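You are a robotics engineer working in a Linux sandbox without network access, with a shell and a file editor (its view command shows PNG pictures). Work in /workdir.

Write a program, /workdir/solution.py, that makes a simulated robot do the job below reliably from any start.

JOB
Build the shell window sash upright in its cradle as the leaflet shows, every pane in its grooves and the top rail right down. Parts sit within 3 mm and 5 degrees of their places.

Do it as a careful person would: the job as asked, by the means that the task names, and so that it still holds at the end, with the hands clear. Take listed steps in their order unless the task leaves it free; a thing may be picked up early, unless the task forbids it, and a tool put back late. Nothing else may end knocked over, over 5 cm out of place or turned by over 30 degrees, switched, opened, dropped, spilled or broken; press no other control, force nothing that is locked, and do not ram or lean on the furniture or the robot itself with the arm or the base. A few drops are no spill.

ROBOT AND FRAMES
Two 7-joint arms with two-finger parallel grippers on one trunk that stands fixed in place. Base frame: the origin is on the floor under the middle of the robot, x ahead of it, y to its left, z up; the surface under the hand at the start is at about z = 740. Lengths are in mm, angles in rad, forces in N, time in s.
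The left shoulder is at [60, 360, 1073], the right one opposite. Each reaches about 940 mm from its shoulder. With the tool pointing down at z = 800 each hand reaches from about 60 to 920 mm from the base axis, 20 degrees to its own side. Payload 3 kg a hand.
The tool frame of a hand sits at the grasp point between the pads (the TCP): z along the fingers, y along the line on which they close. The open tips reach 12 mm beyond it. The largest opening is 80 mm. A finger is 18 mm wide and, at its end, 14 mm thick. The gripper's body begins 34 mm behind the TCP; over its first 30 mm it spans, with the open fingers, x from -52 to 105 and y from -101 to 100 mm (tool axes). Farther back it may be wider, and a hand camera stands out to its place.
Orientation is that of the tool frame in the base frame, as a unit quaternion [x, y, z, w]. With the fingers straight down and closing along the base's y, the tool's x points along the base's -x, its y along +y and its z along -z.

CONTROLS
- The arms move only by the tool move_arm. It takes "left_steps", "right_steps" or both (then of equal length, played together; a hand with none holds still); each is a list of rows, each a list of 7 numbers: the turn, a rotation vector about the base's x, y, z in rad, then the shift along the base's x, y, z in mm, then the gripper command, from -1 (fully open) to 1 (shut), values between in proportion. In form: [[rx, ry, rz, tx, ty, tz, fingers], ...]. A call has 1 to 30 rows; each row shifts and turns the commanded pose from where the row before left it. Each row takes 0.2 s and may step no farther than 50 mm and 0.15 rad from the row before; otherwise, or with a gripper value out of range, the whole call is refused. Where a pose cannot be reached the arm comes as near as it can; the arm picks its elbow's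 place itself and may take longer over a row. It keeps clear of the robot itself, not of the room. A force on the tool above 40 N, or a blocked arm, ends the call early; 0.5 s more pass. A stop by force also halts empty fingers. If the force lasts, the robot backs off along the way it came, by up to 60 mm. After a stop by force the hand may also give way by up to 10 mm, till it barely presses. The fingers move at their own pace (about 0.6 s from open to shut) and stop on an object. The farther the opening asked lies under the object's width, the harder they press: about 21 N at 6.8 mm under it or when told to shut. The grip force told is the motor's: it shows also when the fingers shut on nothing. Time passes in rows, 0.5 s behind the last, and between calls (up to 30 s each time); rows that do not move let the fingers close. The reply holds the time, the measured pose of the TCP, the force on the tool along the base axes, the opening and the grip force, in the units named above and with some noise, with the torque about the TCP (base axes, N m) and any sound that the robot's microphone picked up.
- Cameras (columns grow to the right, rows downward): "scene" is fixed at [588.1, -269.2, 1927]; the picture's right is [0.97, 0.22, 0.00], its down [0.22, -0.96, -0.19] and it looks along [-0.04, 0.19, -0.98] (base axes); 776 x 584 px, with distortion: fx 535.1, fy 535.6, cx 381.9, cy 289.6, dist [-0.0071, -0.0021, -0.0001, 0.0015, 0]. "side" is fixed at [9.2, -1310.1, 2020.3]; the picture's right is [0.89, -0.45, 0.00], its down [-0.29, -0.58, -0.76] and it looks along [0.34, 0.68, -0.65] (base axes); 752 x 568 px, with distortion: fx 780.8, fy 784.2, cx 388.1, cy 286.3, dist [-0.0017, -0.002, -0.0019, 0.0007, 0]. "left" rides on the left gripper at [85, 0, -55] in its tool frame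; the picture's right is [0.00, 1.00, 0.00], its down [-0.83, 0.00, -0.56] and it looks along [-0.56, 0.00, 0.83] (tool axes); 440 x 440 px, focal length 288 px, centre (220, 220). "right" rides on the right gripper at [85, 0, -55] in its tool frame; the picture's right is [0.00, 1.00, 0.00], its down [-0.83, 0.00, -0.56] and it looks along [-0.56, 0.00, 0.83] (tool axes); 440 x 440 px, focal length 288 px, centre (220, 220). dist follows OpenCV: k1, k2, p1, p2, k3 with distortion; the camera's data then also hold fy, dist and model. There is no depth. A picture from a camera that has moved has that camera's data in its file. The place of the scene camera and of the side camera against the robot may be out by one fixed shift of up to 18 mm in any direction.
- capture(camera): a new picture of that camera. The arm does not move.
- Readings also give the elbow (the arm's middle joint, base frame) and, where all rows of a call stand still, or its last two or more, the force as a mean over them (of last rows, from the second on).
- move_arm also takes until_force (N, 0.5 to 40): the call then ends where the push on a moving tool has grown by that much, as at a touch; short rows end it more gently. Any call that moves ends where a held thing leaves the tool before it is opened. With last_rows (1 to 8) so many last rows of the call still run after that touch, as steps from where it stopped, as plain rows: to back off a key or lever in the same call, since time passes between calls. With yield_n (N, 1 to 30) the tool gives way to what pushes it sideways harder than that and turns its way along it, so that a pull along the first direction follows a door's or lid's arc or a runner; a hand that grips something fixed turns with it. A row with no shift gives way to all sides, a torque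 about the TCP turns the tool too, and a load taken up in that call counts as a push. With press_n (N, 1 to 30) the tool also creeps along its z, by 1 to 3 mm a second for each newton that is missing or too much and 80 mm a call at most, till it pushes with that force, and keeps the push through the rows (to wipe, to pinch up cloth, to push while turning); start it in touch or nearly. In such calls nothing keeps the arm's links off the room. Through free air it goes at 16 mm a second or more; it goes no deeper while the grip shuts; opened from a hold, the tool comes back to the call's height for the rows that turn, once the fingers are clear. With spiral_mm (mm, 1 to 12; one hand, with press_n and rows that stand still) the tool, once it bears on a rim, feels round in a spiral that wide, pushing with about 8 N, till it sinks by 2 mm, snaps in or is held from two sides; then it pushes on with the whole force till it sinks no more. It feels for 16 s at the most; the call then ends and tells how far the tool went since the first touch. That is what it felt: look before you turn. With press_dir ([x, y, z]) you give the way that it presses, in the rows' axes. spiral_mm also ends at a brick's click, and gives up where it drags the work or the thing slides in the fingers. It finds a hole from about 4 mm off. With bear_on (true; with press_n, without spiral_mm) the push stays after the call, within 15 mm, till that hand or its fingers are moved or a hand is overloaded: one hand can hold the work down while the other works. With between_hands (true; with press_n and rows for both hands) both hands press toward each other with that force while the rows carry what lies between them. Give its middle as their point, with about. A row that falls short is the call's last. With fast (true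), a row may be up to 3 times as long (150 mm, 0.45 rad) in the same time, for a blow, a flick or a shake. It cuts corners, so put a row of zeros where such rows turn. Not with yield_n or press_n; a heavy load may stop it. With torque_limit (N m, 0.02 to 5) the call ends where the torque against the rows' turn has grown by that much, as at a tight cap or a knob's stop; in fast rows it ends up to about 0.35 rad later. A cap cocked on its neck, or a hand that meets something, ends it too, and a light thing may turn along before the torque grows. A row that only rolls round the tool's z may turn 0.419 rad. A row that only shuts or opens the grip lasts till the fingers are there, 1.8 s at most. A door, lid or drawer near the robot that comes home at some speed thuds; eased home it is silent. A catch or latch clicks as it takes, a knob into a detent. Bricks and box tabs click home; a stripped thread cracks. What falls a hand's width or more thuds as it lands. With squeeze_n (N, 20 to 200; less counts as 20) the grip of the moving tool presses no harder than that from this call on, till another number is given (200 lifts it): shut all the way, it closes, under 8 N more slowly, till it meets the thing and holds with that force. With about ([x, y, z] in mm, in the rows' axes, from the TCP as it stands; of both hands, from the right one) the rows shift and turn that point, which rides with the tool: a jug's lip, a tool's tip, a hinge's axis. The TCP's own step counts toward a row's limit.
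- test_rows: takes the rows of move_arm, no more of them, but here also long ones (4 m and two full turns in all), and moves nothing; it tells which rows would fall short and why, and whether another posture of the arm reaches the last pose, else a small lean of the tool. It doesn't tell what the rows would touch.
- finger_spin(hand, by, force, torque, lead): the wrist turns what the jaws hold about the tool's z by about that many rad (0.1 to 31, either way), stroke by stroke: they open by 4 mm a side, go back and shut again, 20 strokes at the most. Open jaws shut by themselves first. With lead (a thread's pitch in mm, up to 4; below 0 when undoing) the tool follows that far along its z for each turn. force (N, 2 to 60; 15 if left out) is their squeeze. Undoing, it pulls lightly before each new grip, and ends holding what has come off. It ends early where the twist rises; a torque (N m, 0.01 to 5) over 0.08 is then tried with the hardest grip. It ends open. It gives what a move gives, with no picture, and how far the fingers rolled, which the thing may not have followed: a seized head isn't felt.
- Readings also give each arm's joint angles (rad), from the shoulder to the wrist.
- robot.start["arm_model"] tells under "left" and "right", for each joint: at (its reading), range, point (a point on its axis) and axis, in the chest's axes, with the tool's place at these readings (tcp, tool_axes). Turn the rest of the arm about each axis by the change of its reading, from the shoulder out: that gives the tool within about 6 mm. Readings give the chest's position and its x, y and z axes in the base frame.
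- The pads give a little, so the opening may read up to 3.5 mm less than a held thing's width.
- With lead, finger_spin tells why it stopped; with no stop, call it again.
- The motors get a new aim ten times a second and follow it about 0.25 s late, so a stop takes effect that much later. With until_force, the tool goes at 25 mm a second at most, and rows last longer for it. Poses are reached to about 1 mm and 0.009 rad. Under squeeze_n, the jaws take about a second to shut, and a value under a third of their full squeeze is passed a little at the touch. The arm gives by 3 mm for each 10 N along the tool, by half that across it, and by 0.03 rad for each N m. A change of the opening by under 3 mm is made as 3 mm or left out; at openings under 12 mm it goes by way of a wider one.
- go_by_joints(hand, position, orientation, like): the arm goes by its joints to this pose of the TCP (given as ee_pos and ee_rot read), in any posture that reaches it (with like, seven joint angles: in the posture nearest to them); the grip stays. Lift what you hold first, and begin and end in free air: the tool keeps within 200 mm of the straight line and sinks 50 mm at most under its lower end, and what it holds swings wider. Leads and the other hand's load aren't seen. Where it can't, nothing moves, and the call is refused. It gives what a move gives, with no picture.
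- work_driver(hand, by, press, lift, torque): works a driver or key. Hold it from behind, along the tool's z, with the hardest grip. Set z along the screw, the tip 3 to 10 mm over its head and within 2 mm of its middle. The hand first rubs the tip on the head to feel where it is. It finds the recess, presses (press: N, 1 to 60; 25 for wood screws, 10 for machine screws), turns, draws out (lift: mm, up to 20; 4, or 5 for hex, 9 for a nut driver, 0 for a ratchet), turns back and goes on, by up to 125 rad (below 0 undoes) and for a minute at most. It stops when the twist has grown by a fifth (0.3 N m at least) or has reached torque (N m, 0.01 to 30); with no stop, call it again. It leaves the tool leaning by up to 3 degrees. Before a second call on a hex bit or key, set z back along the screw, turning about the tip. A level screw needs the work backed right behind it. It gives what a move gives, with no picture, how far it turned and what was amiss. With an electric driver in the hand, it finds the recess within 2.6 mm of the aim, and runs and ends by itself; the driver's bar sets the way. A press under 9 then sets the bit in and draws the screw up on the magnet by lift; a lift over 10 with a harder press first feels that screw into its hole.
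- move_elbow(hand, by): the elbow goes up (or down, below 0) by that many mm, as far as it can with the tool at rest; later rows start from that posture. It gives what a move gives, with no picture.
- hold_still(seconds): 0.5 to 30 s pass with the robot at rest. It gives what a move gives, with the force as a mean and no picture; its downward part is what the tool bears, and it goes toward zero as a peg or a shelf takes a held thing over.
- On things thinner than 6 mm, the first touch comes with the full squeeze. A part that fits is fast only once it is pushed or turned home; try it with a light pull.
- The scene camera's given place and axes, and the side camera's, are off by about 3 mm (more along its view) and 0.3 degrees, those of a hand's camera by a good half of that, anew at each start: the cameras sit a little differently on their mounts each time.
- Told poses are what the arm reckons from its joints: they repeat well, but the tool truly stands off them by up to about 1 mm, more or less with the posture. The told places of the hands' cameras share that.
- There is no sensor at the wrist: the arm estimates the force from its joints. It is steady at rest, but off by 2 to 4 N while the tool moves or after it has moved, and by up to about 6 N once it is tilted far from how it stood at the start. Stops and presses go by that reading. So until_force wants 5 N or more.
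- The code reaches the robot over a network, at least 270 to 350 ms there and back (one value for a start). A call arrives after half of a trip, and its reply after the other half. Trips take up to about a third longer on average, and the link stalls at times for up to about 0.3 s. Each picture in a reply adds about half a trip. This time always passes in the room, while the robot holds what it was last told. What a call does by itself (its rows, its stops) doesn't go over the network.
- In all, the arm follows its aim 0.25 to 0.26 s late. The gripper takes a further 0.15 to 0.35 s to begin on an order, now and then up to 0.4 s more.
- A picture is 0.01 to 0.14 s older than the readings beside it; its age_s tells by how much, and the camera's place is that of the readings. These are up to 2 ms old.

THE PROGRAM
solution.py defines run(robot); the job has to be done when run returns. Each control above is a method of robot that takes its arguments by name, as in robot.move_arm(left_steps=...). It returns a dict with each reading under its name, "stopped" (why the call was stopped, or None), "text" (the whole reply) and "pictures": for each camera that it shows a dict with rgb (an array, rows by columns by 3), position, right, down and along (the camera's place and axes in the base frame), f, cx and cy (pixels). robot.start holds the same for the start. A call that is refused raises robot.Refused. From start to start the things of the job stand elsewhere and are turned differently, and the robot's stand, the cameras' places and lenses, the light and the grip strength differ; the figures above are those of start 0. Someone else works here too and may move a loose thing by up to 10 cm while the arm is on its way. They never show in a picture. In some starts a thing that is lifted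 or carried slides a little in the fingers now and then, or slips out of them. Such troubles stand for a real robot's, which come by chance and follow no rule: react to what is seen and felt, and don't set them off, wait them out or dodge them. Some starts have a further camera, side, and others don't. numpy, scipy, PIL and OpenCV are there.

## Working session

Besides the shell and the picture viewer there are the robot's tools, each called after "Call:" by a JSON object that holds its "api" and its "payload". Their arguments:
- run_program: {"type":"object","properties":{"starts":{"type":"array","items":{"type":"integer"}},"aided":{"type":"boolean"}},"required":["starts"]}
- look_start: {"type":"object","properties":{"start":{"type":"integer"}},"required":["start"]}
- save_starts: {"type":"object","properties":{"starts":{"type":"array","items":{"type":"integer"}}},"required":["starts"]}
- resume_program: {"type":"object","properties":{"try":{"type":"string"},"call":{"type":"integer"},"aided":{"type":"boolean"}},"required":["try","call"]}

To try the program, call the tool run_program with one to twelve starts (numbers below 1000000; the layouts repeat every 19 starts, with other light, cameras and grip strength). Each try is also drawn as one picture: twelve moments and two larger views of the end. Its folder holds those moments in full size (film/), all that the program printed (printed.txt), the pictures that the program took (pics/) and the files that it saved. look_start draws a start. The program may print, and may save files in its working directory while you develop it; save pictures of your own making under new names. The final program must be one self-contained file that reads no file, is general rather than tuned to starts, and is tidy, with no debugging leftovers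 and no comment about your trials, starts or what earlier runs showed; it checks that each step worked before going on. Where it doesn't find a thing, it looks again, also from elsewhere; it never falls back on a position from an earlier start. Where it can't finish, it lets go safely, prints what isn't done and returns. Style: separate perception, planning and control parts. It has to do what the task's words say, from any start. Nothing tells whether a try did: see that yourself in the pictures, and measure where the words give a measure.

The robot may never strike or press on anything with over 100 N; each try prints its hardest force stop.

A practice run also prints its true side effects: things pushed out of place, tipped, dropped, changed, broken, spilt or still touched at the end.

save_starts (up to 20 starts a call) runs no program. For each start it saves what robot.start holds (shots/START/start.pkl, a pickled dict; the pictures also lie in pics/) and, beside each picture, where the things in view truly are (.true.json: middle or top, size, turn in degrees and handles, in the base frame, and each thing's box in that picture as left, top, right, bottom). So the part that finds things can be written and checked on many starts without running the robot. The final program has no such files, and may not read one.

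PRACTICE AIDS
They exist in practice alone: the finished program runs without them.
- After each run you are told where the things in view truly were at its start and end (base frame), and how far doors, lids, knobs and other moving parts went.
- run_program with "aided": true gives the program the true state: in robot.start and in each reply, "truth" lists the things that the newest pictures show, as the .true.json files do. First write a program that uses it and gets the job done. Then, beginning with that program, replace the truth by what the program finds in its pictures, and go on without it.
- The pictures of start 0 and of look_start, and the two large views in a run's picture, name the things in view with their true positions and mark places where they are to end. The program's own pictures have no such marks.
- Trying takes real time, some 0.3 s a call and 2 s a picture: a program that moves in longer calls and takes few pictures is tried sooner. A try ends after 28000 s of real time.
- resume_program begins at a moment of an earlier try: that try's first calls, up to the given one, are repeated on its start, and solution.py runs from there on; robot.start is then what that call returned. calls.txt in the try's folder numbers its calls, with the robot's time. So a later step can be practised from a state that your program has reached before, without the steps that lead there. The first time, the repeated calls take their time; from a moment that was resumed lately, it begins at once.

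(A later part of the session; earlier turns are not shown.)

View /workdir/v/sheet0.png

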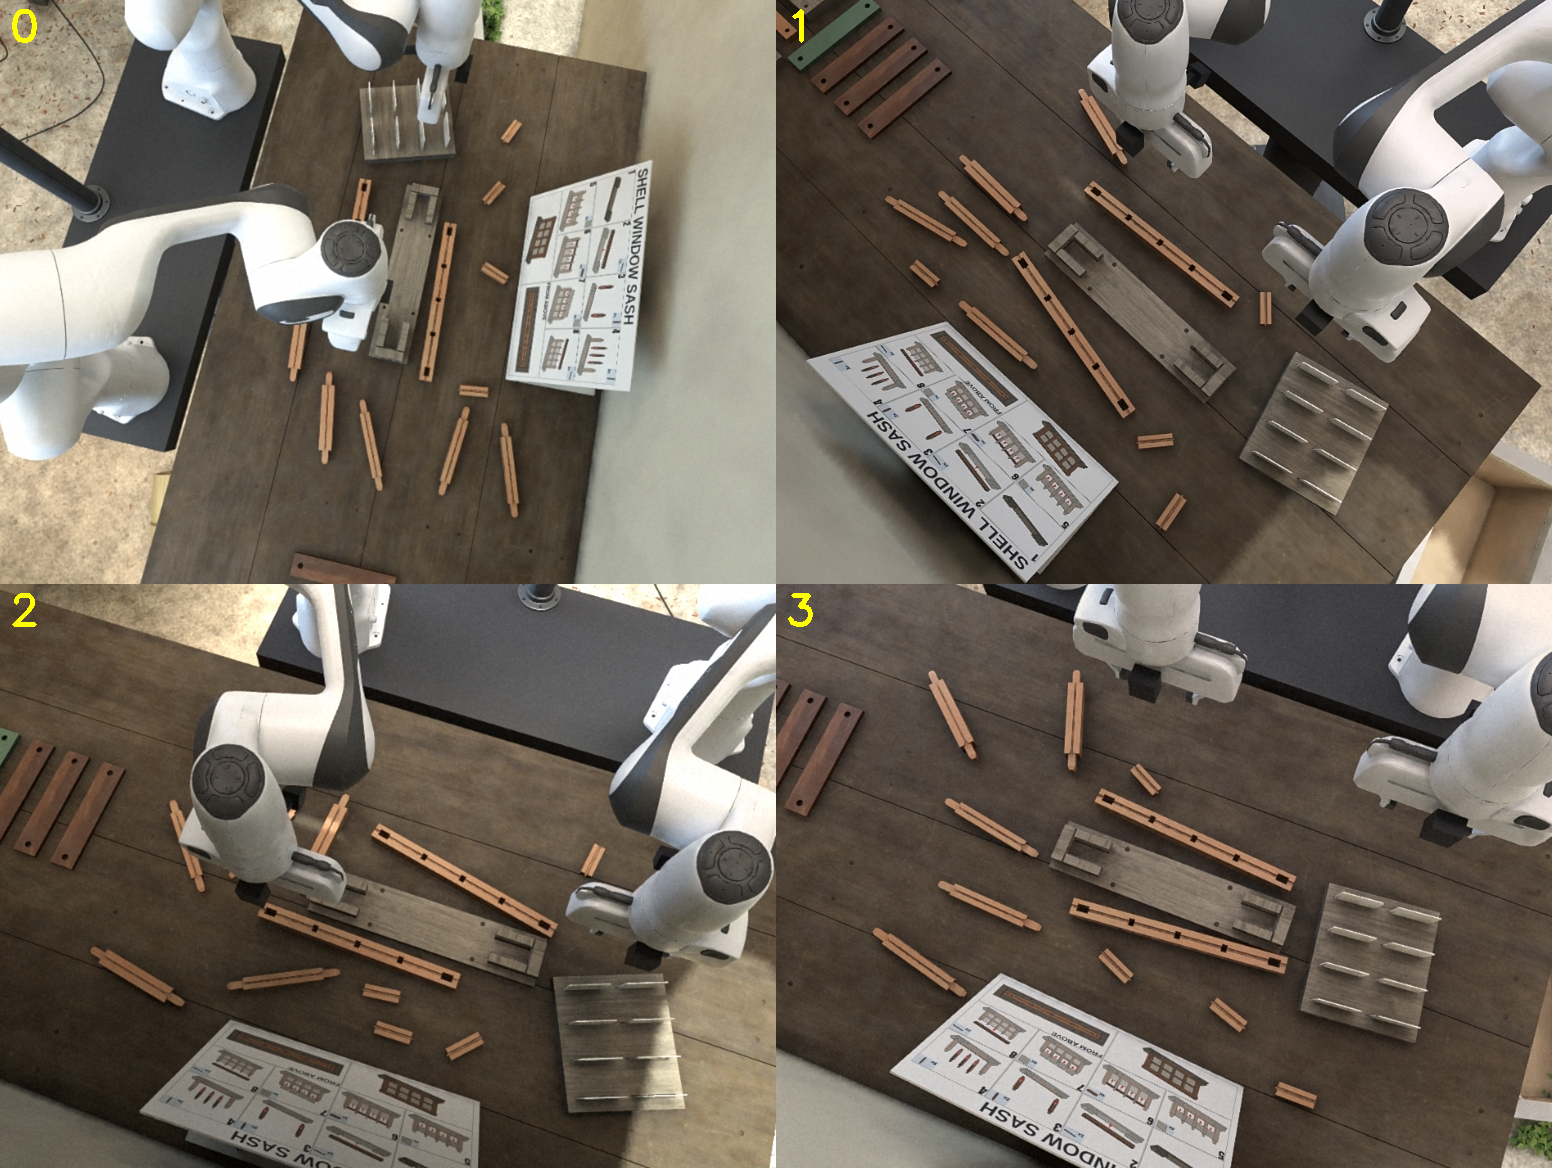

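View /workdir/v/sheet1.png

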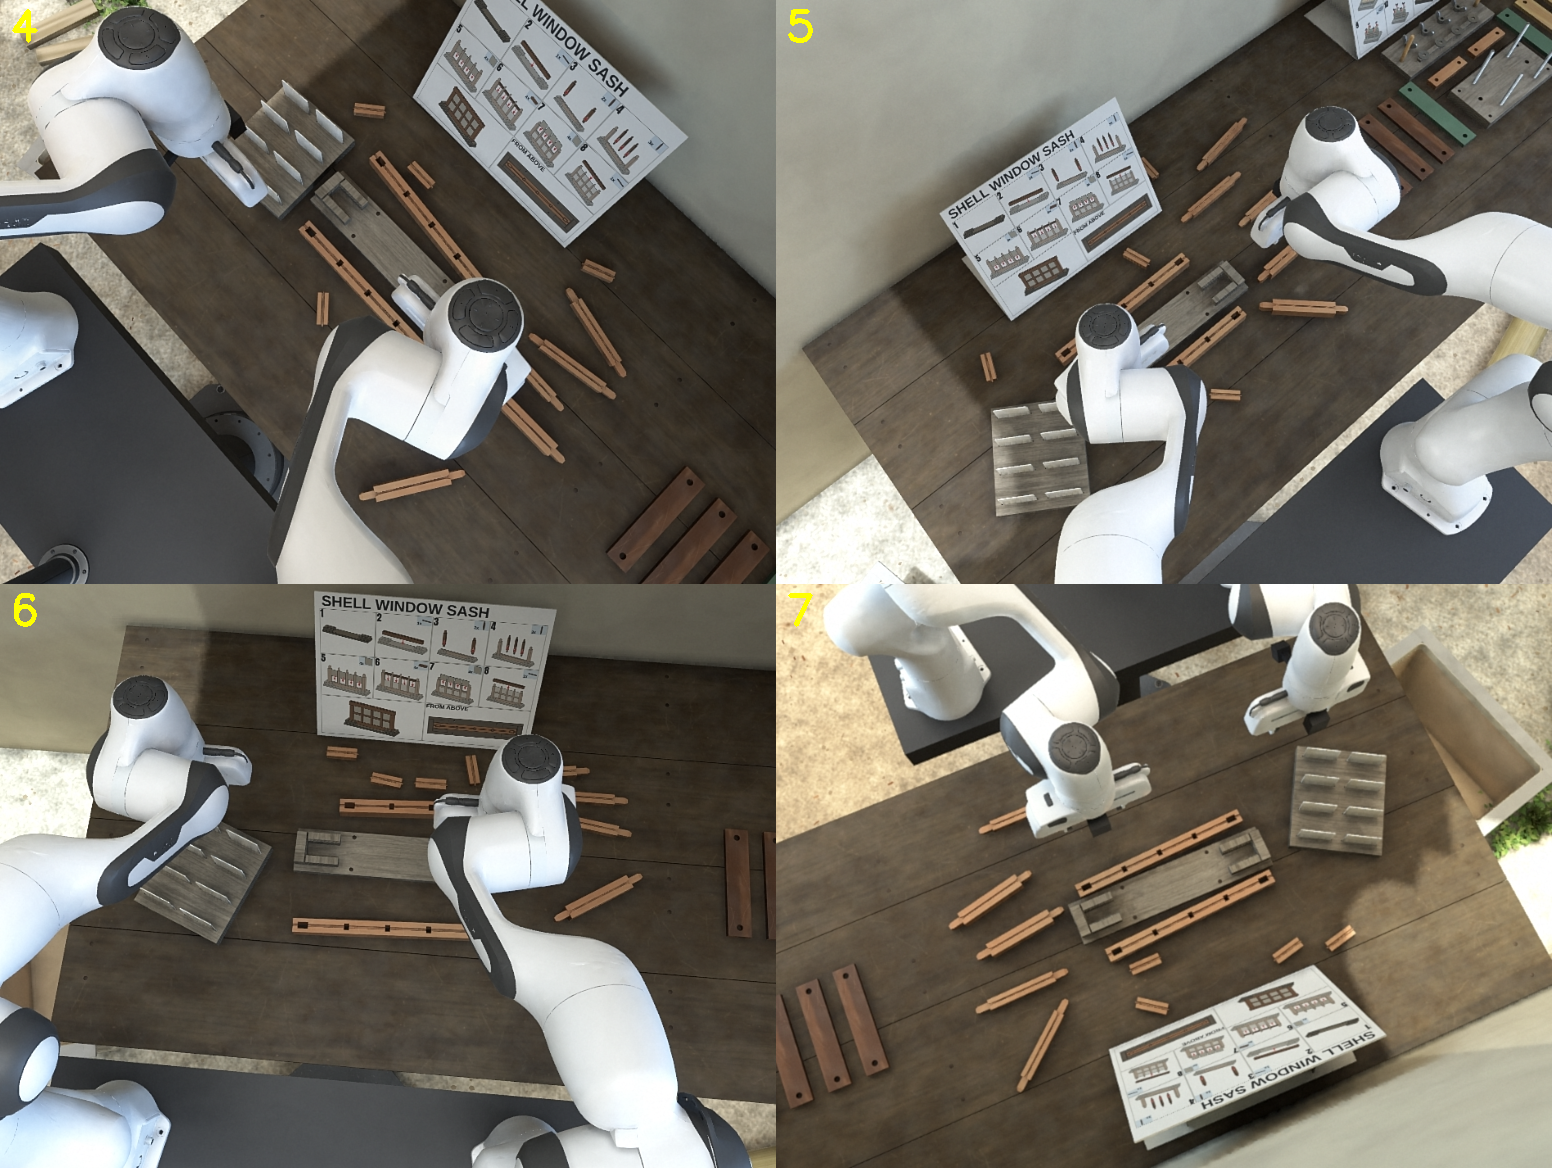

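View /workdir/v/sheet2.png

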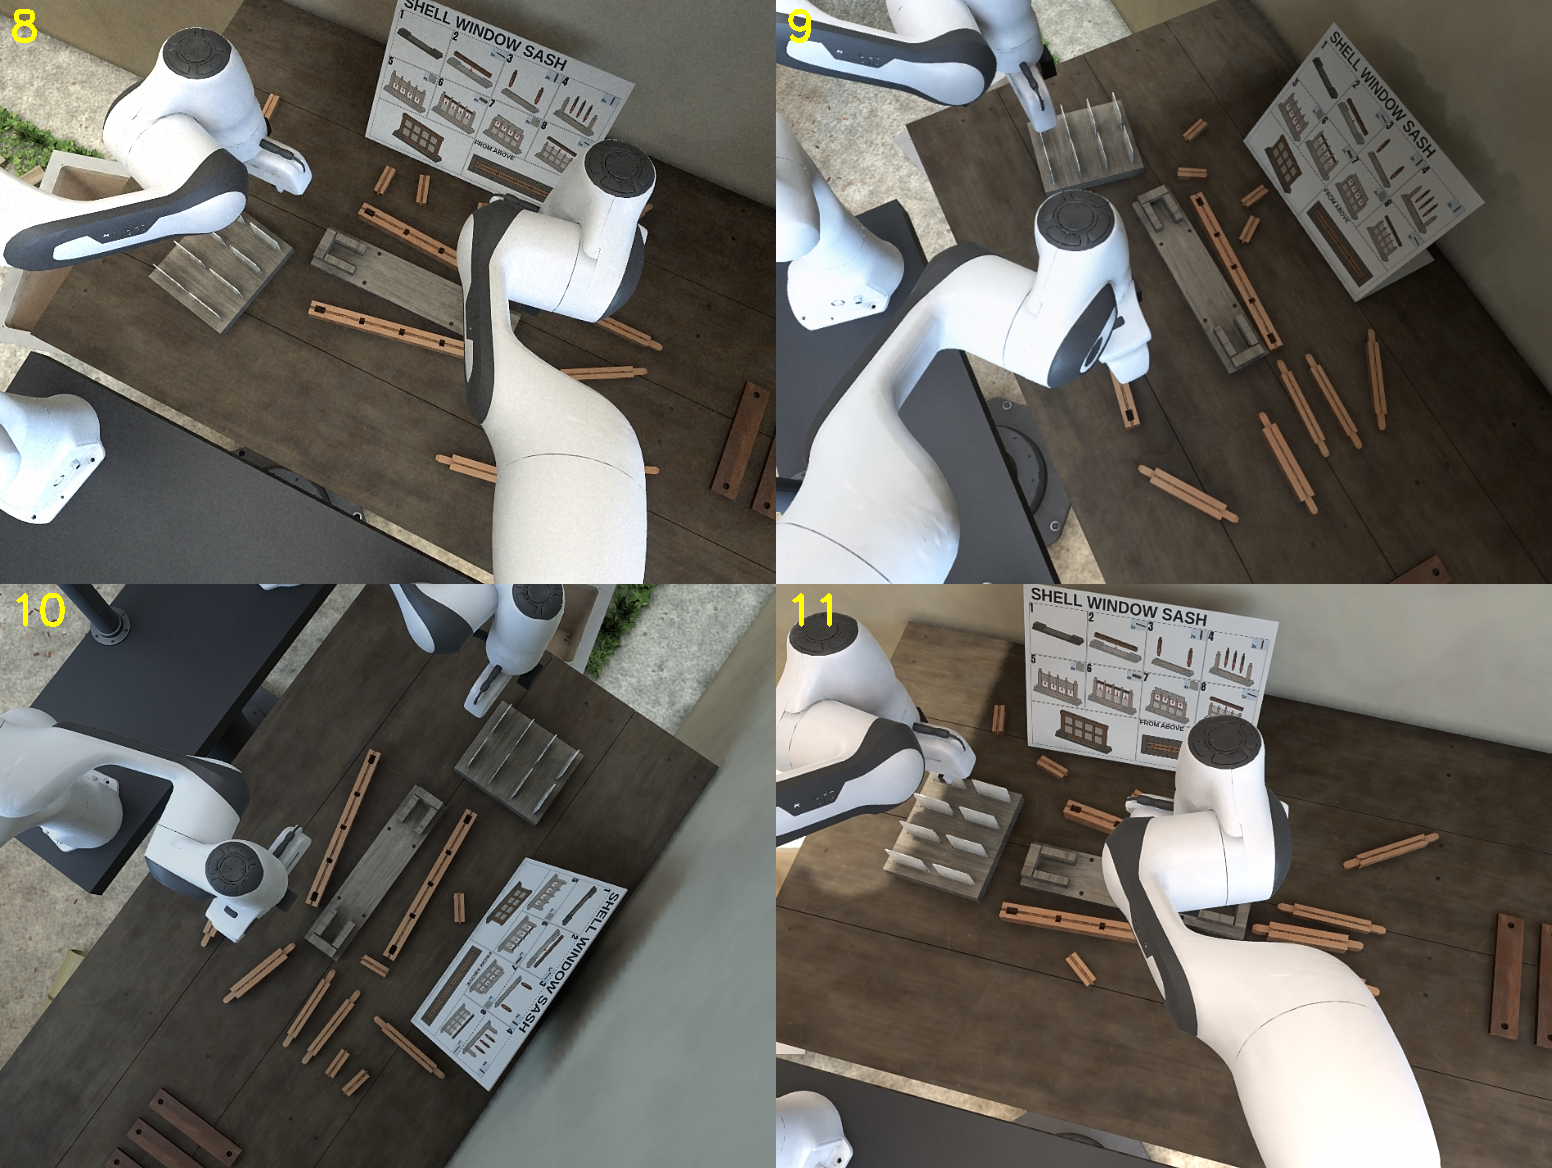

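View /workdir/v/sheet3.png

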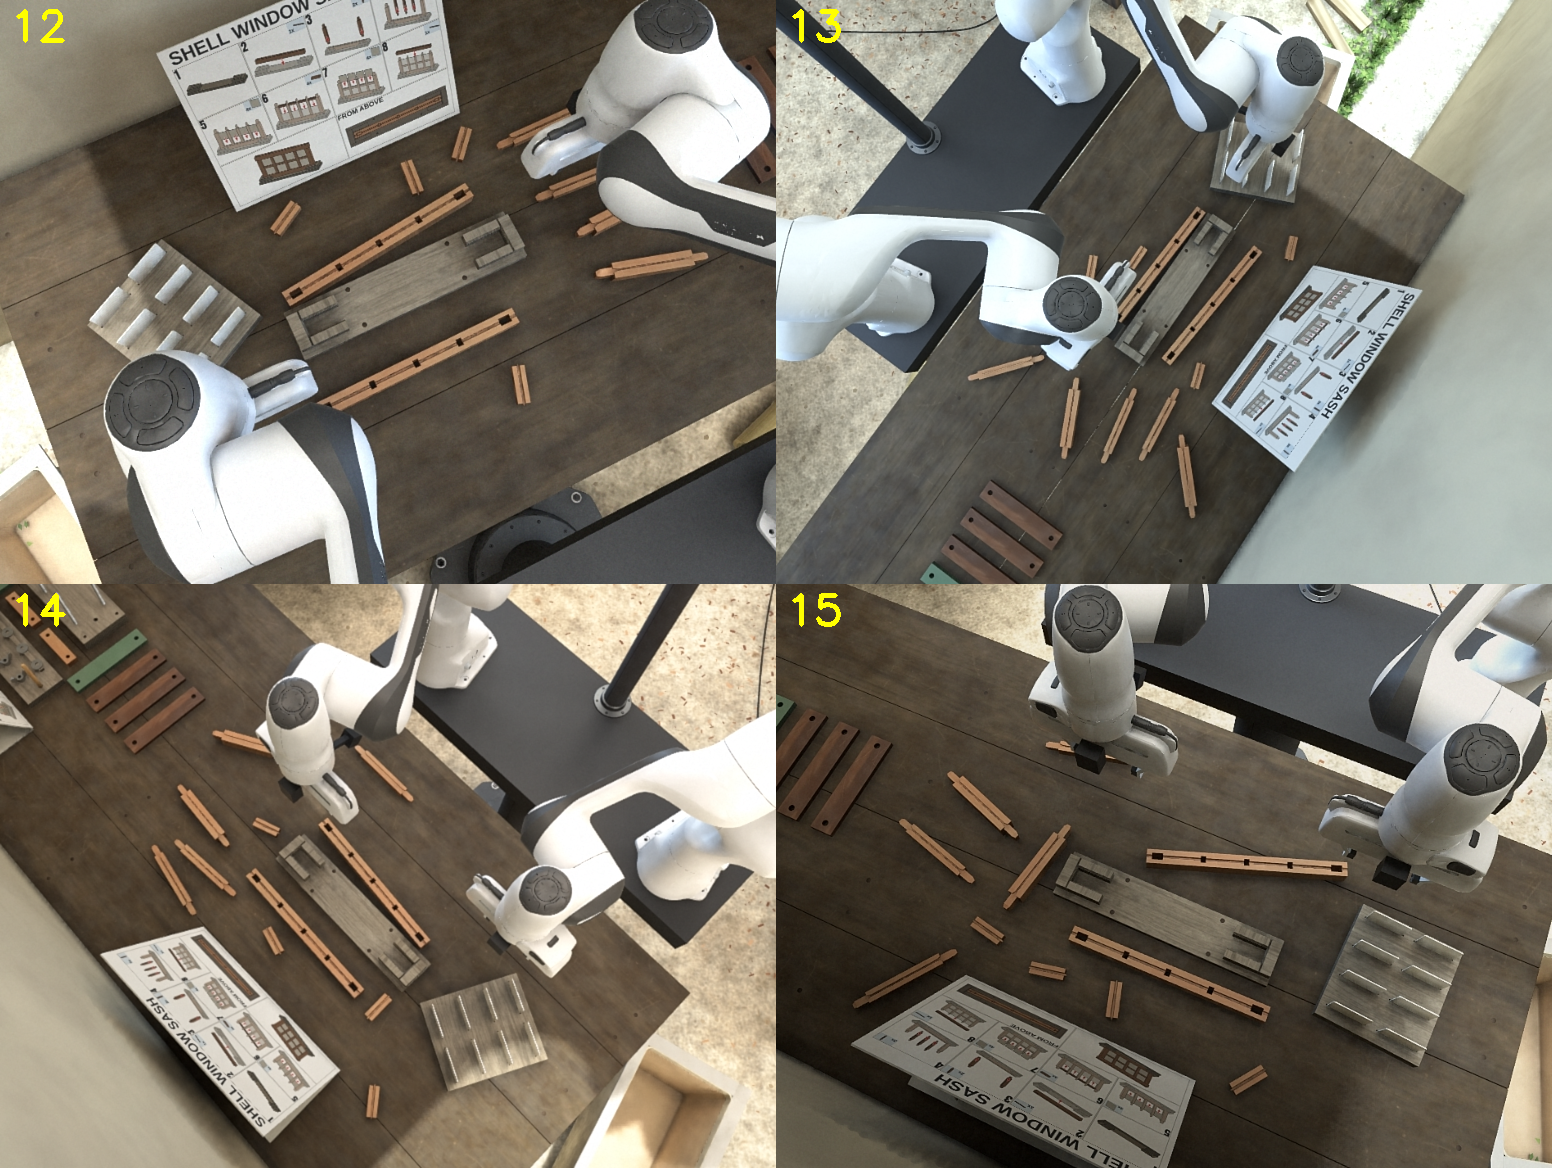

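View /workdir/v/sheet4.png

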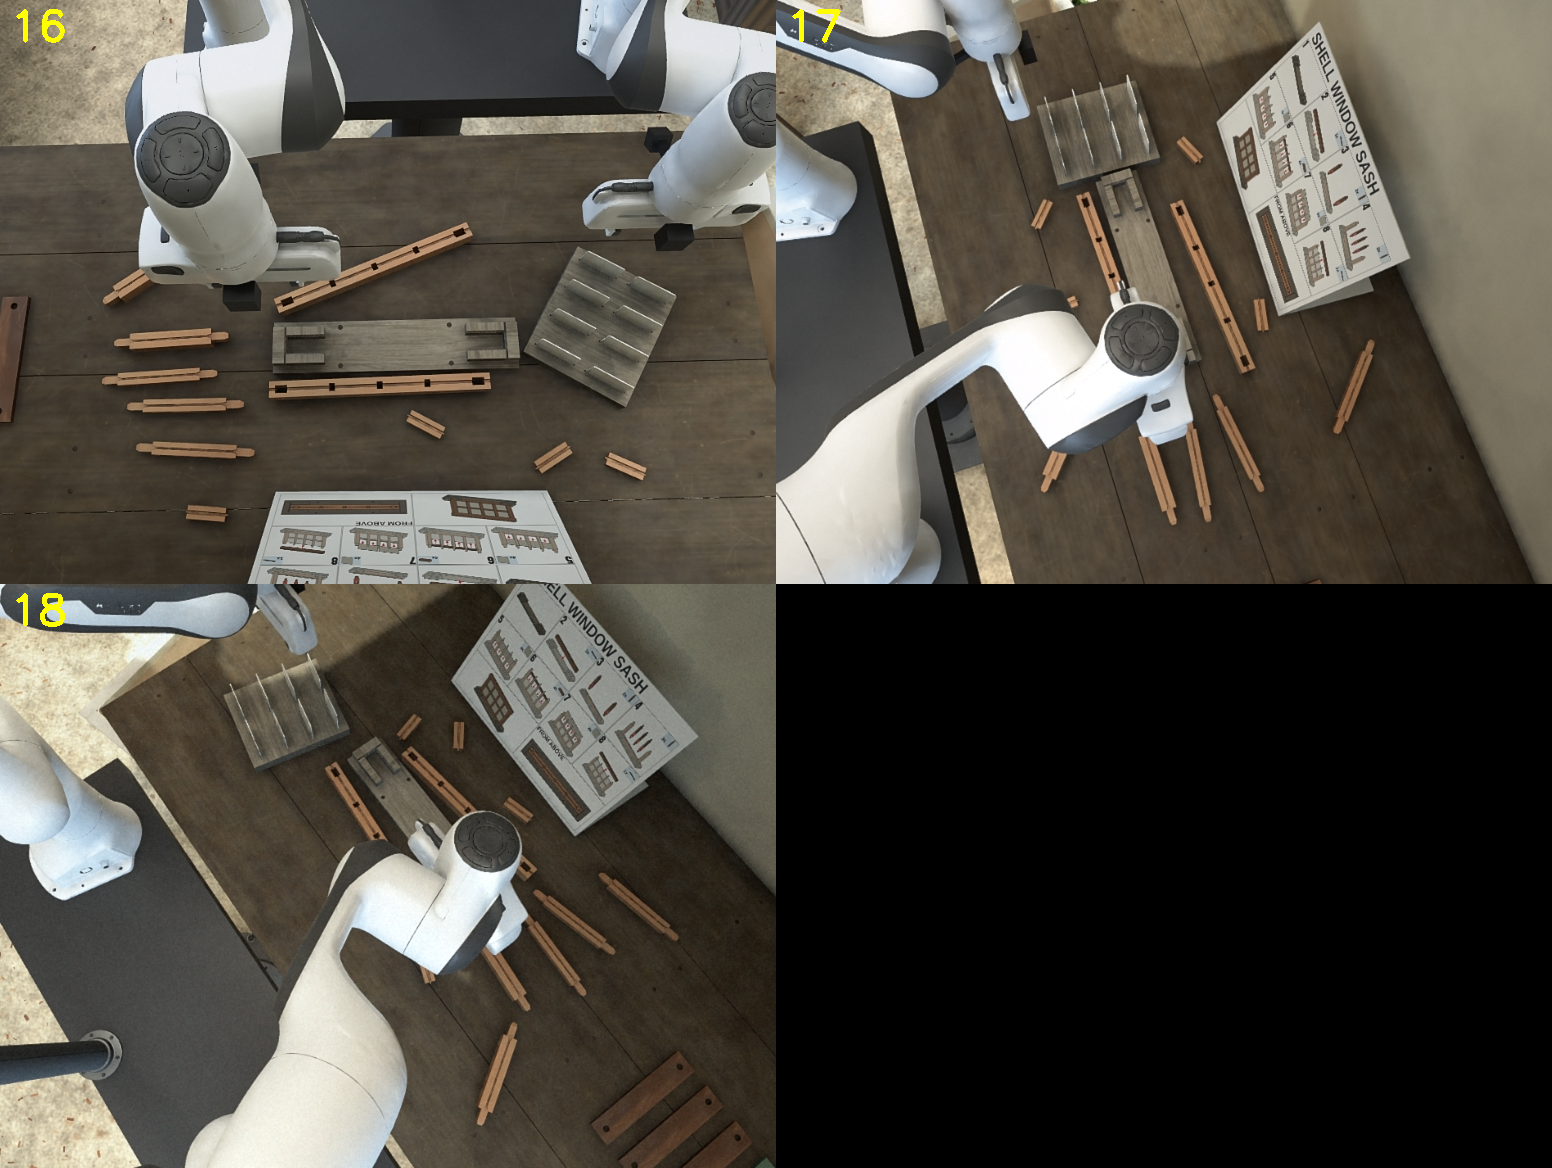

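```bash
cd /workdir; python3 -c "
import json,glob
for s in range(19):
    T={}
    for f in glob.glob(f'shots/{s}/pics/*.true.json'):
        for t in json.load(open(f))['things']:
            T[(t['name'],tuple(t['centre']))]=t
    print('start',s)
    for n in ['sash rail','sash stile','sash mullion','short bar','shell pane']:
        L=[t for k,t in sorted(T.items()) if k[0]==n]
        if n=='shell pane':
            import numpy as np
            print('  ',n,len(L),np.mean([t['centre'] for t in L],0).round(),set(t['yaw'] for t in L),set(t['tilt'] for t in L),set(tuple(t['size']) for t in L))
        else: print('  ',n,set(tuple(t['size']) for t in L),[(int(t['centre'][0]),int(t['centre'][1]),int(t['yaw'])) for t in L], set(t['centre'][2] for t in L))
    o=set(k[0] for k in T)-set(['sash rail','sash stile','sash mullion','short bar','shell pane'])
    if o: print('   other',o)
"
```

```text
start 0
   sash rail {(352.0, 26.0, 28.0)} [(455, 10, -87), (663, -50, -88)] {754.0}
   sash stile {(187.0, 26.0, 26.0)} [(385, -195, 96), (484, -345, -79)] {753.0}
   sash mullion {(187.0, 20.0, 16.0)} [(586, -380, -65), (759, -353, -96), (879, -366, 107)] {748.0}
   short bar {(65.0, 20.0, 14.0)} [(774, 39, 158)] {747.0}
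   shell pane 8 [508. 350. 779.] {-73.0} {88} {(66.0, 66.0, 1.0)}
start 1
   sash rail {(352.0, 26.0, 28.0)} [(516, -6, -87), (744, -5, -101)] {754.0}
   sash stile {(187.0, 26.0, 26.0)} [(415, -254, 73), (651, -313, -91)] {753.0}
   sash mullion {(187.0, 20.0, 16.0)} [(724, -292, -89), (783, -360, -78), (838, -102, 94)] {748.0}
   short bar {(65.0, 20.0, 14.0)} [(844, 329, 7)] {747.0}
   shell pane 8 [582. 418. 779.] {-77.0} {88} {(66.0, 66.0, 1.0)}
start 2
   sash rail {(352.0, 26.0, 28.0)} [(489, 33, -102), (657, -97, -91)] {754.0}
   sash stile {(187.0, 26.0, 26.0)} [(495, -216, 176), (826, -423, 80)] {753.0}
   sash mullion {(187.0, 20.0, 16.0)} [(526, -318, -20), (583, -447, -139), (749, -194, -63)] {748.0}
   short bar {(65.0, 20.0, 14.0)} [(376, 239, 170)] {747.0}
   shell pane 8 [668. 345. 779.] {-69.0} {88} {(66.0, 66.0, 1.0)}
start 3
   sash rail {(352.0, 26.0, 28.0)} [(498, 57, -94), (656, 88, -85)] {754.0}
   sash stile {(187.0, 26.0, 26.0)} [(369, -212, 20), (437, -414, -131)] {753.0}
   sash mullion {(187.0, 20.0, 16.0)} [(598, -268, 80), (720, -215, -92), (844, -282, 77)] {748.0}
   short bar {(65.0, 20.0, 14.0)} [(735, 14, 67)] {747.0}
   shell pane 8 [584. 386. 779.] {-85.0} {88} {(66.0, 66.0, 1.0)}
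start 4
   sash rail {(352.0, 26.0, 28.0)} [(545, -10, -91), (720, 2, -96)] {754.0}
   sash stile {(187.0, 26.0, 26.0)} [(370, -307, 149), (588, -369, -90)] {753.0}
   sash mullion {(187.0, 20.0, 16.0)} [(658, -308, -92), (724, -360, -81), (801, -348, 77)] {748.0}
   short bar {(65.0, 20.0, 14.0)} [(779, 90, 88)] {747.0}
   shell pane 8 [622. 308. 779.] {-86.0} {88} {(66.0, 66.0, 1.0)}
start 5
   sash rail {(352.0, 26.0, 28.0)} [(504, -123, -89), (675, -113, -89)] {754.0}
   sash stile {(187.0, 26.0, 26.0)} [(430, -406, -133), (542, -470, -87)] {753.0}
   sash mullion {(187.0, 20.0, 16.0)} [(673, -533, 94), (763, -440, -87), (855, -556, 101)] {748.0}
   short bar {(65.0, 20.0, 14.0)} [(755, 184, 159)] {747.0}
   shell pane 8 [539. 209. 779.] {-122.0} {88} {(66.0, 66.0, 1.0)}
start 6
   sash rail {(352.0, 26.0, 28.0)} [(441, -88, -87), (683, -153, -87)] {754.0}
   sash stile {(187.0, 26.0, 26.0)} [(401, -393, -111), (534, -477, -58)] {753.0}
   sash mullion {(187.0, 20.0, 16.0)} [(679, -448, -98), (733, -440, -90), (778, -366, -82)] {748.0}
   short bar {(65.0, 20.0, 14.0)} [(790, 31, 89)] {747.0}
   shell pane 8 [519. 268. 779.] {-112.0} {88} {(66.0, 66.0, 1.0)}
start 7
   sash rail {(352.0, 26.0, 28.0)} [(568, -96, -87), (706, -90, -87)] {754.0}
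   sash stile {(187.0, 26.0, 26.0)} [(523, -434, 103), (607, -404, 97)] {753.0}
   sash mullion {(187.0, 20.0, 16.0)} [(382, -314, 90), (709, -442, -89), (818, -442, -50)] {748.0}
   short bar {(65.0, 20.0, 14.0)} [(858, 157, -78)] {747.0}
   shell pane 8 [609. 274. 779.] {-120.0} {88} {(66.0, 66.0, 1.0)}
start 8
   sash rail {(352.0, 26.0, 28.0)} [(494, -115, -80), (669, -115, -94)] {754.0}
   sash stile {(187.0, 26.0, 26.0)} [(337, -356, -80), (437, -536, 111)] {753.0}
   sash mullion {(187.0, 20.0, 16.0)} [(584, -466, -61), (681, -466, -90), (865, -395, -34)] {748.0}
   short bar {(65.0, 20.0, 14.0)} [(800, 332, 5)] {747.0}
   shell pane 8 [467. 251. 779.] {-101.0} {88} {(66.0, 66.0, 1.0)}
start 9
   sash rail {(352.0, 26.0, 28.0)} [(424, 19, -101), (701, 27, -94)] {754.0}
   sash stile {(187.0, 26.0, 26.0)} [(423, -298, 125), (601, -331, -92)] {753.0}
   sash mullion {(187.0, 20.0, 16.0)} [(677, -262, -95), (733, -277, 87), (826, -280, 61)] {748.0}
   short bar {(65.0, 20.0, 14.0)} [(824, 150, -168)] {747.0}
   shell pane 8 [564. 418. 779.] {-101.0} {88} {(66.0, 66.0, 1.0)}
start 10
   sash rail {(352.0, 26.0, 28.0)} [(522, -65, -77), (740, -56, -84)] {754.0}
   sash stile {(187.0, 26.0, 26.0)} [(415, -345, -81), (559, -412, -105)] {753.0}
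   sash mullion {(187.0, 20.0, 16.0)} [(685, -411, -88), (744, -415, -92), (899, -355, -5)] {748.0}
   short bar {(65.0, 20.0, 14.0)} [(745, -261, -175)] {747.0}
   shell pane 8 [743. 266. 779.] {-90.0} {88} {(66.0, 66.0, 1.0)}
start 11
   sash rail {(352.0, 26.0, 28.0)} [(499, -13, -86), (678, -63, -98)] {754.0}
   sash stile {(187.0, 26.0, 26.0)} [(509, -390, -94), (568, -354, -86)] {753.0}
   sash mullion {(187.0, 20.0, 16.0)} [(365, -293, -107), (613, -390, -90), (765, -476, -58)] {748.0}
   short bar {(65.0, 20.0, 14.0)} [(780, 165, -109)] {747.0}
   shell pane 8 [607. 293. 779.] {-93.0} {88} {(66.0, 66.0, 1.0)}
start 12
   sash rail {(352.0, 26.0, 28.0)} [(509, 93, -90), (710, 62, -84)] {754.0}
   sash stile {(187.0, 26.0, 26.0)} [(488, -324, -106), (589, -335, -88)] {753.0}
   sash mullion {(187.0, 20.0, 16.0)} [(667, -305, -93), (725, -364, 84), (783, -290, -90)] {748.0}
   short bar {(65.0, 20.0, 14.0)} [(822, 182, -59)] {747.0}
   shell pane 8 [739. 412. 779.] {-63.0} {88} {(66.0, 66.0, 1.0)}
start 13
   sash rail {(352.0, 26.0, 28.0)} [(516, 67, -92), (678, 66, -95)] {754.0}
   sash stile {(187.0, 26.0, 26.0)} [(553, -345, 117), (852, -297, -47)] {753.0}
   sash mullion {(187.0, 20.0, 16.0)} [(358, -340, 51), (658, -296, -79), (734, -239, -83)] {748.0}
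   short bar {(65.0, 20.0, 14.0)} [(759, 294, -69)] {747.0}
   shell pane 8 [570. 429. 779.] {-66.0} {88} {(66.0, 66.0, 1.0)}
start 14
   sash rail {(352.0, 26.0, 28.0)} [(557, -63, -95), (738, -83, -91)] {754.0}
   sash stile {(187.0, 26.0, 26.0)} [(534, -499, 119), (725, -436, 87)] {753.0}
   sash mullion {(187.0, 20.0, 16.0)} [(360, -237, -90), (800, -343, -85), (867, -369, 80)] {748.0}
   short bar {(65.0, 20.0, 14.0)} [(866, 264, -140)] {747.0}
   shell pane 8 [612. 318. 779.] {-116.0} {88} {(66.0, 66.0, 1.0)}
start 15
   sash rail {(352.0, 26.0, 28.0)} [(490, 89, 110), (724, 41, -89)] {754.0}
   sash stile {(187.0, 26.0, 26.0)} [(578, -394, 71), (643, -245, 170)] {753.0}
   sash mullion {(187.0, 20.0, 16.0)} [(394, -258, 104), (689, -429, -105), (910, -358, -36)] {748.0}
   short bar {(65.0, 20.0, 14.0)} [(826, 227, -37)] {747.0}
   shell pane 8 [588. 383. 779.] {-94.0} {88} {(66.0, 66.0, 1.0)}
start 16
   sash rail {(352.0, 26.0, 28.0)} [(500, -131, -68), (700, -127, -89)] {754.0}
   sash stile {(187.0, 26.0, 26.0)} [(497, -509, -55), (616, -467, -87)] {753.0}
   sash mullion {(187.0, 20.0, 16.0)} [(676, -485, -87), (723, -440, -90), (793, -420, -94)] {748.0}
   short bar {(65.0, 20.0, 14.0)} [(833, 252, -115)] {747.0}
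   shell pane 8 [608. 237. 779.] {-121.0} {88} {(66.0, 66.0, 1.0)}
start 17
   sash rail {(352.0, 26.0, 28.0)} [(564, 3, -88), (738, -71, -87)] {754.0}
   sash stile {(187.0, 26.0, 26.0)} [(393, -260, 49), (534, -362, -90)] {753.0}
   sash mullion {(187.0, 20.0, 16.0)} [(605, -379, -98), (688, -361, -83), (926, -334, 47)] {748.0}
   short bar {(65.0, 20.0, 14.0)} [(471, 170, -130)] {747.0}
   shell pane 8 [628. 300. 779.] {-92.0} {88} {(66.0, 66.0, 1.0)}
start 18
   sash rail {(352.0, 26.0, 28.0)} [(491, 29, -94), (666, -35, -84)] {754.0}
   sash stile {(187.0, 26.0, 26.0)} [(404, -454, 31), (527, -309, -95)] {753.0}
   sash mullion {(187.0, 20.0, 16.0)} [(625, -351, -92), (695, -329, -76), (814, -379, -80)] {748.0}
   short bar {(65.0, 20.0, 14.0)} [(687, 183, 16)] {747.0}
   shell pane 8 [500. 358. 779.] {-102.0} {88} {(66.0, 66.0, 1.0)}
```

```bash
cd /workdir; mkdir -p dev; cat > dev/base.py <<'EOF'
import numpy as np, pickle
from scipy.spatial.transform import Rotation as Rot
DOWN=Rot.from_quat([0,1,0,0])
class Bot:
    def __init__(s,robot):
        s.r=robot; s.last=robot.start
        s.p={h:np.array(robot.start[h+'_ee_pos'],float) for h in('left','right')}
        s.R={h:Rot.from_quat(robot.start[h+'_ee_rot']) for h in('left','right')}
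        s.g={'left':-1.,'right':-1.}
        s.n=0
    def go(s,h,p=None,R=None,g=None,step=45,turn=0.14,**kw):
        p=s.p[h] if p is None else np.array(p,float)
        R=s.R[h] if R is None else R
        if g is not None: s.g[h]=g
        d=p-s.p[h]; w=(R*s.R[h].inv()).as_rotvec()
        n=int(max(1,np.ceil(np.linalg.norm(d)/step),np.ceil(np.linalg.norm(w)/turn)))
        rows=[[*map(float,w/n),*map(float,d/n),float(s.g[h])]]*n
        while rows:
            s.last=s.r.move_arm(**{h+'_steps':rows[:30]},**kw); rows=rows[30:]
            if s.last['stopped']: print('stopped',s.last['stopped']); break
        s.p[h]=p; s.R[h]=R
        e=np.array(s.last[h+'_ee_pos'])-p
        if s.last['stopped'] or np.linalg.norm(e)>3:
            print('off',e.round(1)); s.sync(h)
        return s.last
    def sync(s,h):
        s.p[h]=np.array(s.last[h+'_ee_pos'],float); s.R[h]=Rot.from_quat(s.last[h+'_ee_rot'])
    def cap(s,c,tag=''):
        r=s.r.capture(camera=c); s.last=r
        pickle.dump(r,open(f'cap_{s.n:03d}_{c}{tag}.pkl','wb')); s.n+=1
        return r['pictures'][c]
def look_pose(cam,target,up=(0,0,1)):
    """tool pose which puts the hand camera at cam, looking at target"""
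    cam=np.array(cam,float); a=np.array(target,float)-cam; a/=np.linalg.norm(a)
    r=np.cross(a,up); r/=np.linalg.norm(r); d=np.cross(a,r)
    C=np.array([[0,1,0],[-0.828,0,-0.5607],[-0.5607,0,0.828]]).T
    R=Rot.from_matrix(np.array([r,d,a]).T@C.T)
    return cam-R.apply([85,0,-55]),R
EOF
cat dev/base.py > solution.py; cat >> solution.py <<'EOF'
def run(robot):
    b=Bot(robot)
    r=b.go('left',[450,450,1100])
    print(r['text']); print(r.keys(), r['pictures'].keys())
    # leaflet
    b.go('right',[600,-100,1100],DOWN)
    b.cap('right')
    b.go('right',[800,-30,1100],DOWN)
    b.cap('right')
    b.go('right',[800,-30,1020],DOWN)
    b.cap('right')
    b.go('right',[600,-100,1100],Rot.from_euler('z',90,degrees=True)*DOWN)
    r=b.go('right',[600,-100,1100],Rot.from_euler('z',180,degrees=True)*DOWN)
    print(r['text'])
    b.cap('right')
    b.cap('scene')
    b.cap('side')
EOF
```

```text
(no output)
```

Call:
{"api": "run_program", "payload": {"starts": [0], "aided": true}}

```text
start 0: the program ran to its end; ended at 18 s after 12 calls; force stops 0; side effects: none; picture: runs/002_start0/film.png
truly, at the start (base frame, mm): sash rail middle [455.0, 10.0, 754.0], turned -87.0 degrees; sash rail middle [663.0, -50.0, 754.0], turned -88.0 degrees; sash stile middle [385.0, -195.0, 753.0], turned 96.0 degrees; sash mullion middle [586.0, -380.0, 748.0], turned -65.0 degrees; sash mullion middle [879.0, -366.0, 748.0], turned 107.0 degrees; sash mullion middle [759.0, -353.0, 748.0], turned -96.0 degrees; sash stile middle [484.0, -345.0, 753.0], turned -79.0 degrees; shell pane middle [415.0, 368.0, 779.0], turned -73.0 degrees; shell pane middle [441.0, 284.0, 779.0], turned -73.0 degrees; shell pane middle [469.0, 384.0, 779.0], turned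 -73.0 degrees; shell pane middle [494.0, 300.0, 779.0], turned -73.0 degrees; shell pane middle [522.0, 400.0, 779.0], turned -73.0 degrees; shell pane middle [548.0, 316.0, 779.0], turned -73.0 degrees; shell pane middle [576.0, 417.0, 779.0], turned -73.0 degrees; shell pane middle [601.0, 332.0, 779.0], turned -73.0 degrees; short bar middle [774.0, 39.0, 747.0], turned 158.0 degrees
truly, at the end (base frame, mm): sash rail middle [455.0, 10.0, 754.0], turned -87.0 degrees; sash rail middle [663.0, -50.0, 754.0], turned -88.0 degrees; sash stile middle [385.0, -195.0, 753.0], turned 96.0 degrees; sash mullion middle [586.0, -380.0, 748.0], turned -65.0 degrees; sash mullion middle [879.0, -366.0, 748.0], turned 107.0 degrees; sash mullion middle [759.0, -353.0, 748.0], turned -96.0 degrees; sash stile middle [484.0, -345.0, 753.0], turned -79.0 degrees; shell pane middle [415.0, 368.0, 779.0], turned -73.0 degrees; shell pane middle [441.0, 284.0, 779.0], turned -73.0 degrees; shell pane middle [469.0, 384.0, 779.0], turned -73.0 degrees; shell pane middle [494.0, 300.0, 779.0], turned -73.0 degrees; shell pane middle [522.0, 400.0, 779.0], turned -73.0 degrees; shell pane middle [548.0, 316.0, 779.0], turned -73.0 degrees; shell pane middle [576.0, 417.0, 779.0], turned -73.0 degrees; shell pane middle [601.0, 332.0, 779.0], turned -73.0 degrees; short bar middle [774.0, 39.0, 747.0], turned 158.0 degrees
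time: 2.5
left_ee_pos: [450.9, 449.2, 1099.4]
left_ee_rot: [0.0, 1.0, 0.0, -0.001]
left_ft_force: [-1.2, 1.1, -0.3]
left_wrist_torque: [-0.13, -0.09, 0.02]
left_grip_width: 79.9
left_grip_force: 0.1
left_joint angles: [-0.059, -0.476, -0.148, 2.473, -0.075, 1.143, -0.161]
left_elbow: [-12.8, 368.0, 1390.8]
right_ee_pos: [515.3, -118.0, 1032.2]
right_ee_rot: [0.0, 1.0, 0.0, 0.0]
right_ft_force: [-0.3, -0.7, 2.0]
right_wrist_torque: [0.09, -0.06, -0.03]
right_grip_width: 79.9
right_grip_force: 0.1
right_joint angles: [0.396, -0.052, 0.093, 2.236, 0.005, 0.958, 0.483]
right_elbow: [118.0, -328.1, 1392.9]
left joints allow a turn about the tool's z of: [4.363, -3.316]
chest position: [-0.1, -0.2, 1073.0]
chest axes: [[1.0, 0.0, 0.0001], [0.0, 1.0, 0.0], [-0.0001, 0.0, 1.0]]
dict_keys(['stopped', 'text', 'time', 'left_ee_pos', 'left_ee_rot', 'left_ft_force', 'left_wrist_torque', 'left_grip_width', 'left_grip_force', 'left_joint angles', 'left_elbow', 'right_ee_pos', 'right_ee_rot', 'right_ft_force', 'right_wrist_torque', 'right_grip_width', 'right_grip_force', 'right_joint angles', 'right_elbow', "left joints allow a turn about the tool's z of", 'chest position', 'chest axes', 'truth', 'pictures']) dict_keys([])
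off [-39.5 -14.2  -0.3]
off [-36.7 -13.7  70.9]
time: 16.2
left_ee_pos: [451.3, 449.7, 1100.0]
left_ee_rot: [0.0, 1.0, 0.0, 0.0]
left_ft_force: [0.3, -0.1, 0.1]
left_wrist_torque: [-0.09, -0.1, 0.06]
left_grip_width: 79.9
left_grip_force: 0.0
left_joint angles: [-0.061, -0.476, -0.148, 2.471, -0.075, 1.145, -0.161]
left_elbow: [-12.8, 368.0, 1390.8]
right_ee_pos: [600.8, -99.6, 1100.0]
right_ee_rot: [1.0, 0.001, 0.001, 0.002]
right_ft_force: [0.1, 0.5, 2.7]
right_wrist_torque: [-0.07, -0.08, 0.15]
right_grip_width: 79.9
right_grip_force: 0.0
right_joint angles: [0.161, 0.145, 0.307, 1.817, -0.051, 1.189, -2.66]
right_elbow: [177.9, -316.1, 1373.9]
right joints allow a turn about the tool's z of: [4.712, -0.873]
chest position: [-0.0, -0.2, 1073.0]
chest axes: [[1.0, 0.0, 0.0], [0.0, 1.0, 0.0], [0.0, 0.0, 1.0]]
```

```bash
cd /workdir; ls -R runs | head -60; cat runs/002_start0/calls.txt
```

```text
runs:
002_start0

runs/002_start0:
calls.txt
cap_000_right.pkl
cap_001_right.pkl
cap_002_right.pkl
cap_003_right.pkl
cap_004_scene.pkl
cap_005_side.pkl
film
film.png
pics
printed.txt
solution.py

runs/002_start0/film:
00_0s.png
01_0s.png
02_7s.png
03_7s.png
04_7s.png
05_13s.png
06_13s.png
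07_17s.png
08_17s.png
09_17s.png
10_18s.png
11_18s.png

runs/002_start0/pics:
000_left.json
000_left.png
000_right.json
000_right.png
000_scene.json
000_scene.png
000_side.json
000_side.png
003_right.json
003_right.png
006_right.json
006_right.png
008_right.json
008_right.png
012_right.json
012_right.png
013_scene.json
013_scene.png
014_side.json
014_side.png
1 2.5 s move_arm
2 4.0 s move_arm
3 4.5 s capture
4 7.1 s move_arm
5 7.5 s capture
6 8.7 s move_arm
7 9.2 s capture
8 12.9 s move_arm
9 16.2 s move_arm
10 16.7 s capture
11 17.4 s capture
12 18.1 s capture
```

View /workdir/runs/002_start0/film.png

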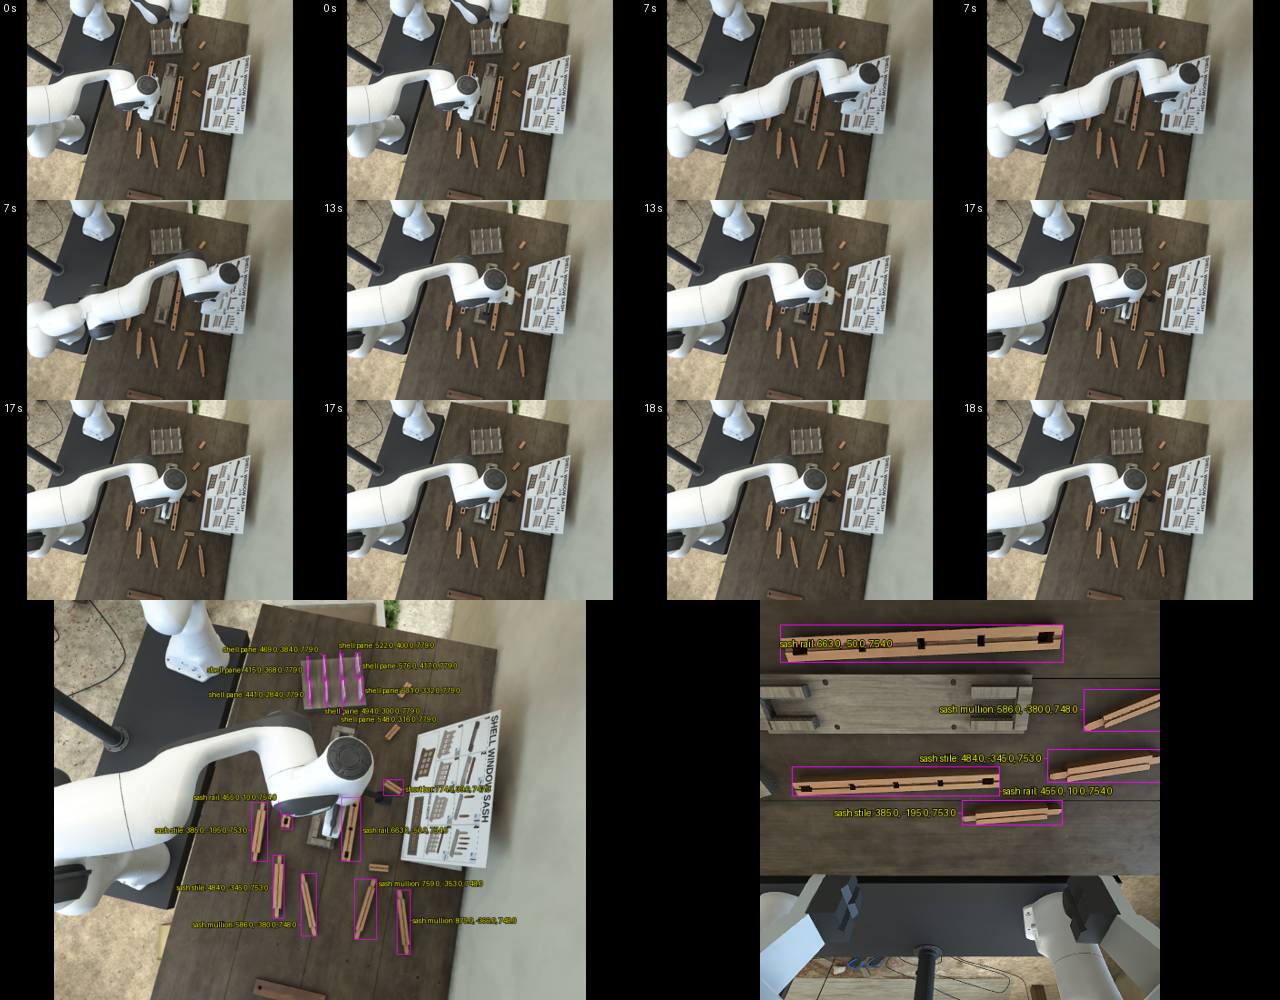

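```bash
cd /workdir; python3 -c "
import cv2,numpy as np
a=[cv2.imread(f'runs/002_start0/pics/{n}_right.png') for n in ['006','008']]
cv2.imwrite('v/a.png',np.hstack([cv2.resize(x[::-1,::-1],None,fx=2,fy=2,interpolation=cv2.INTER_CUBIC) for x in a]))
"
```

```text
(no output)
```

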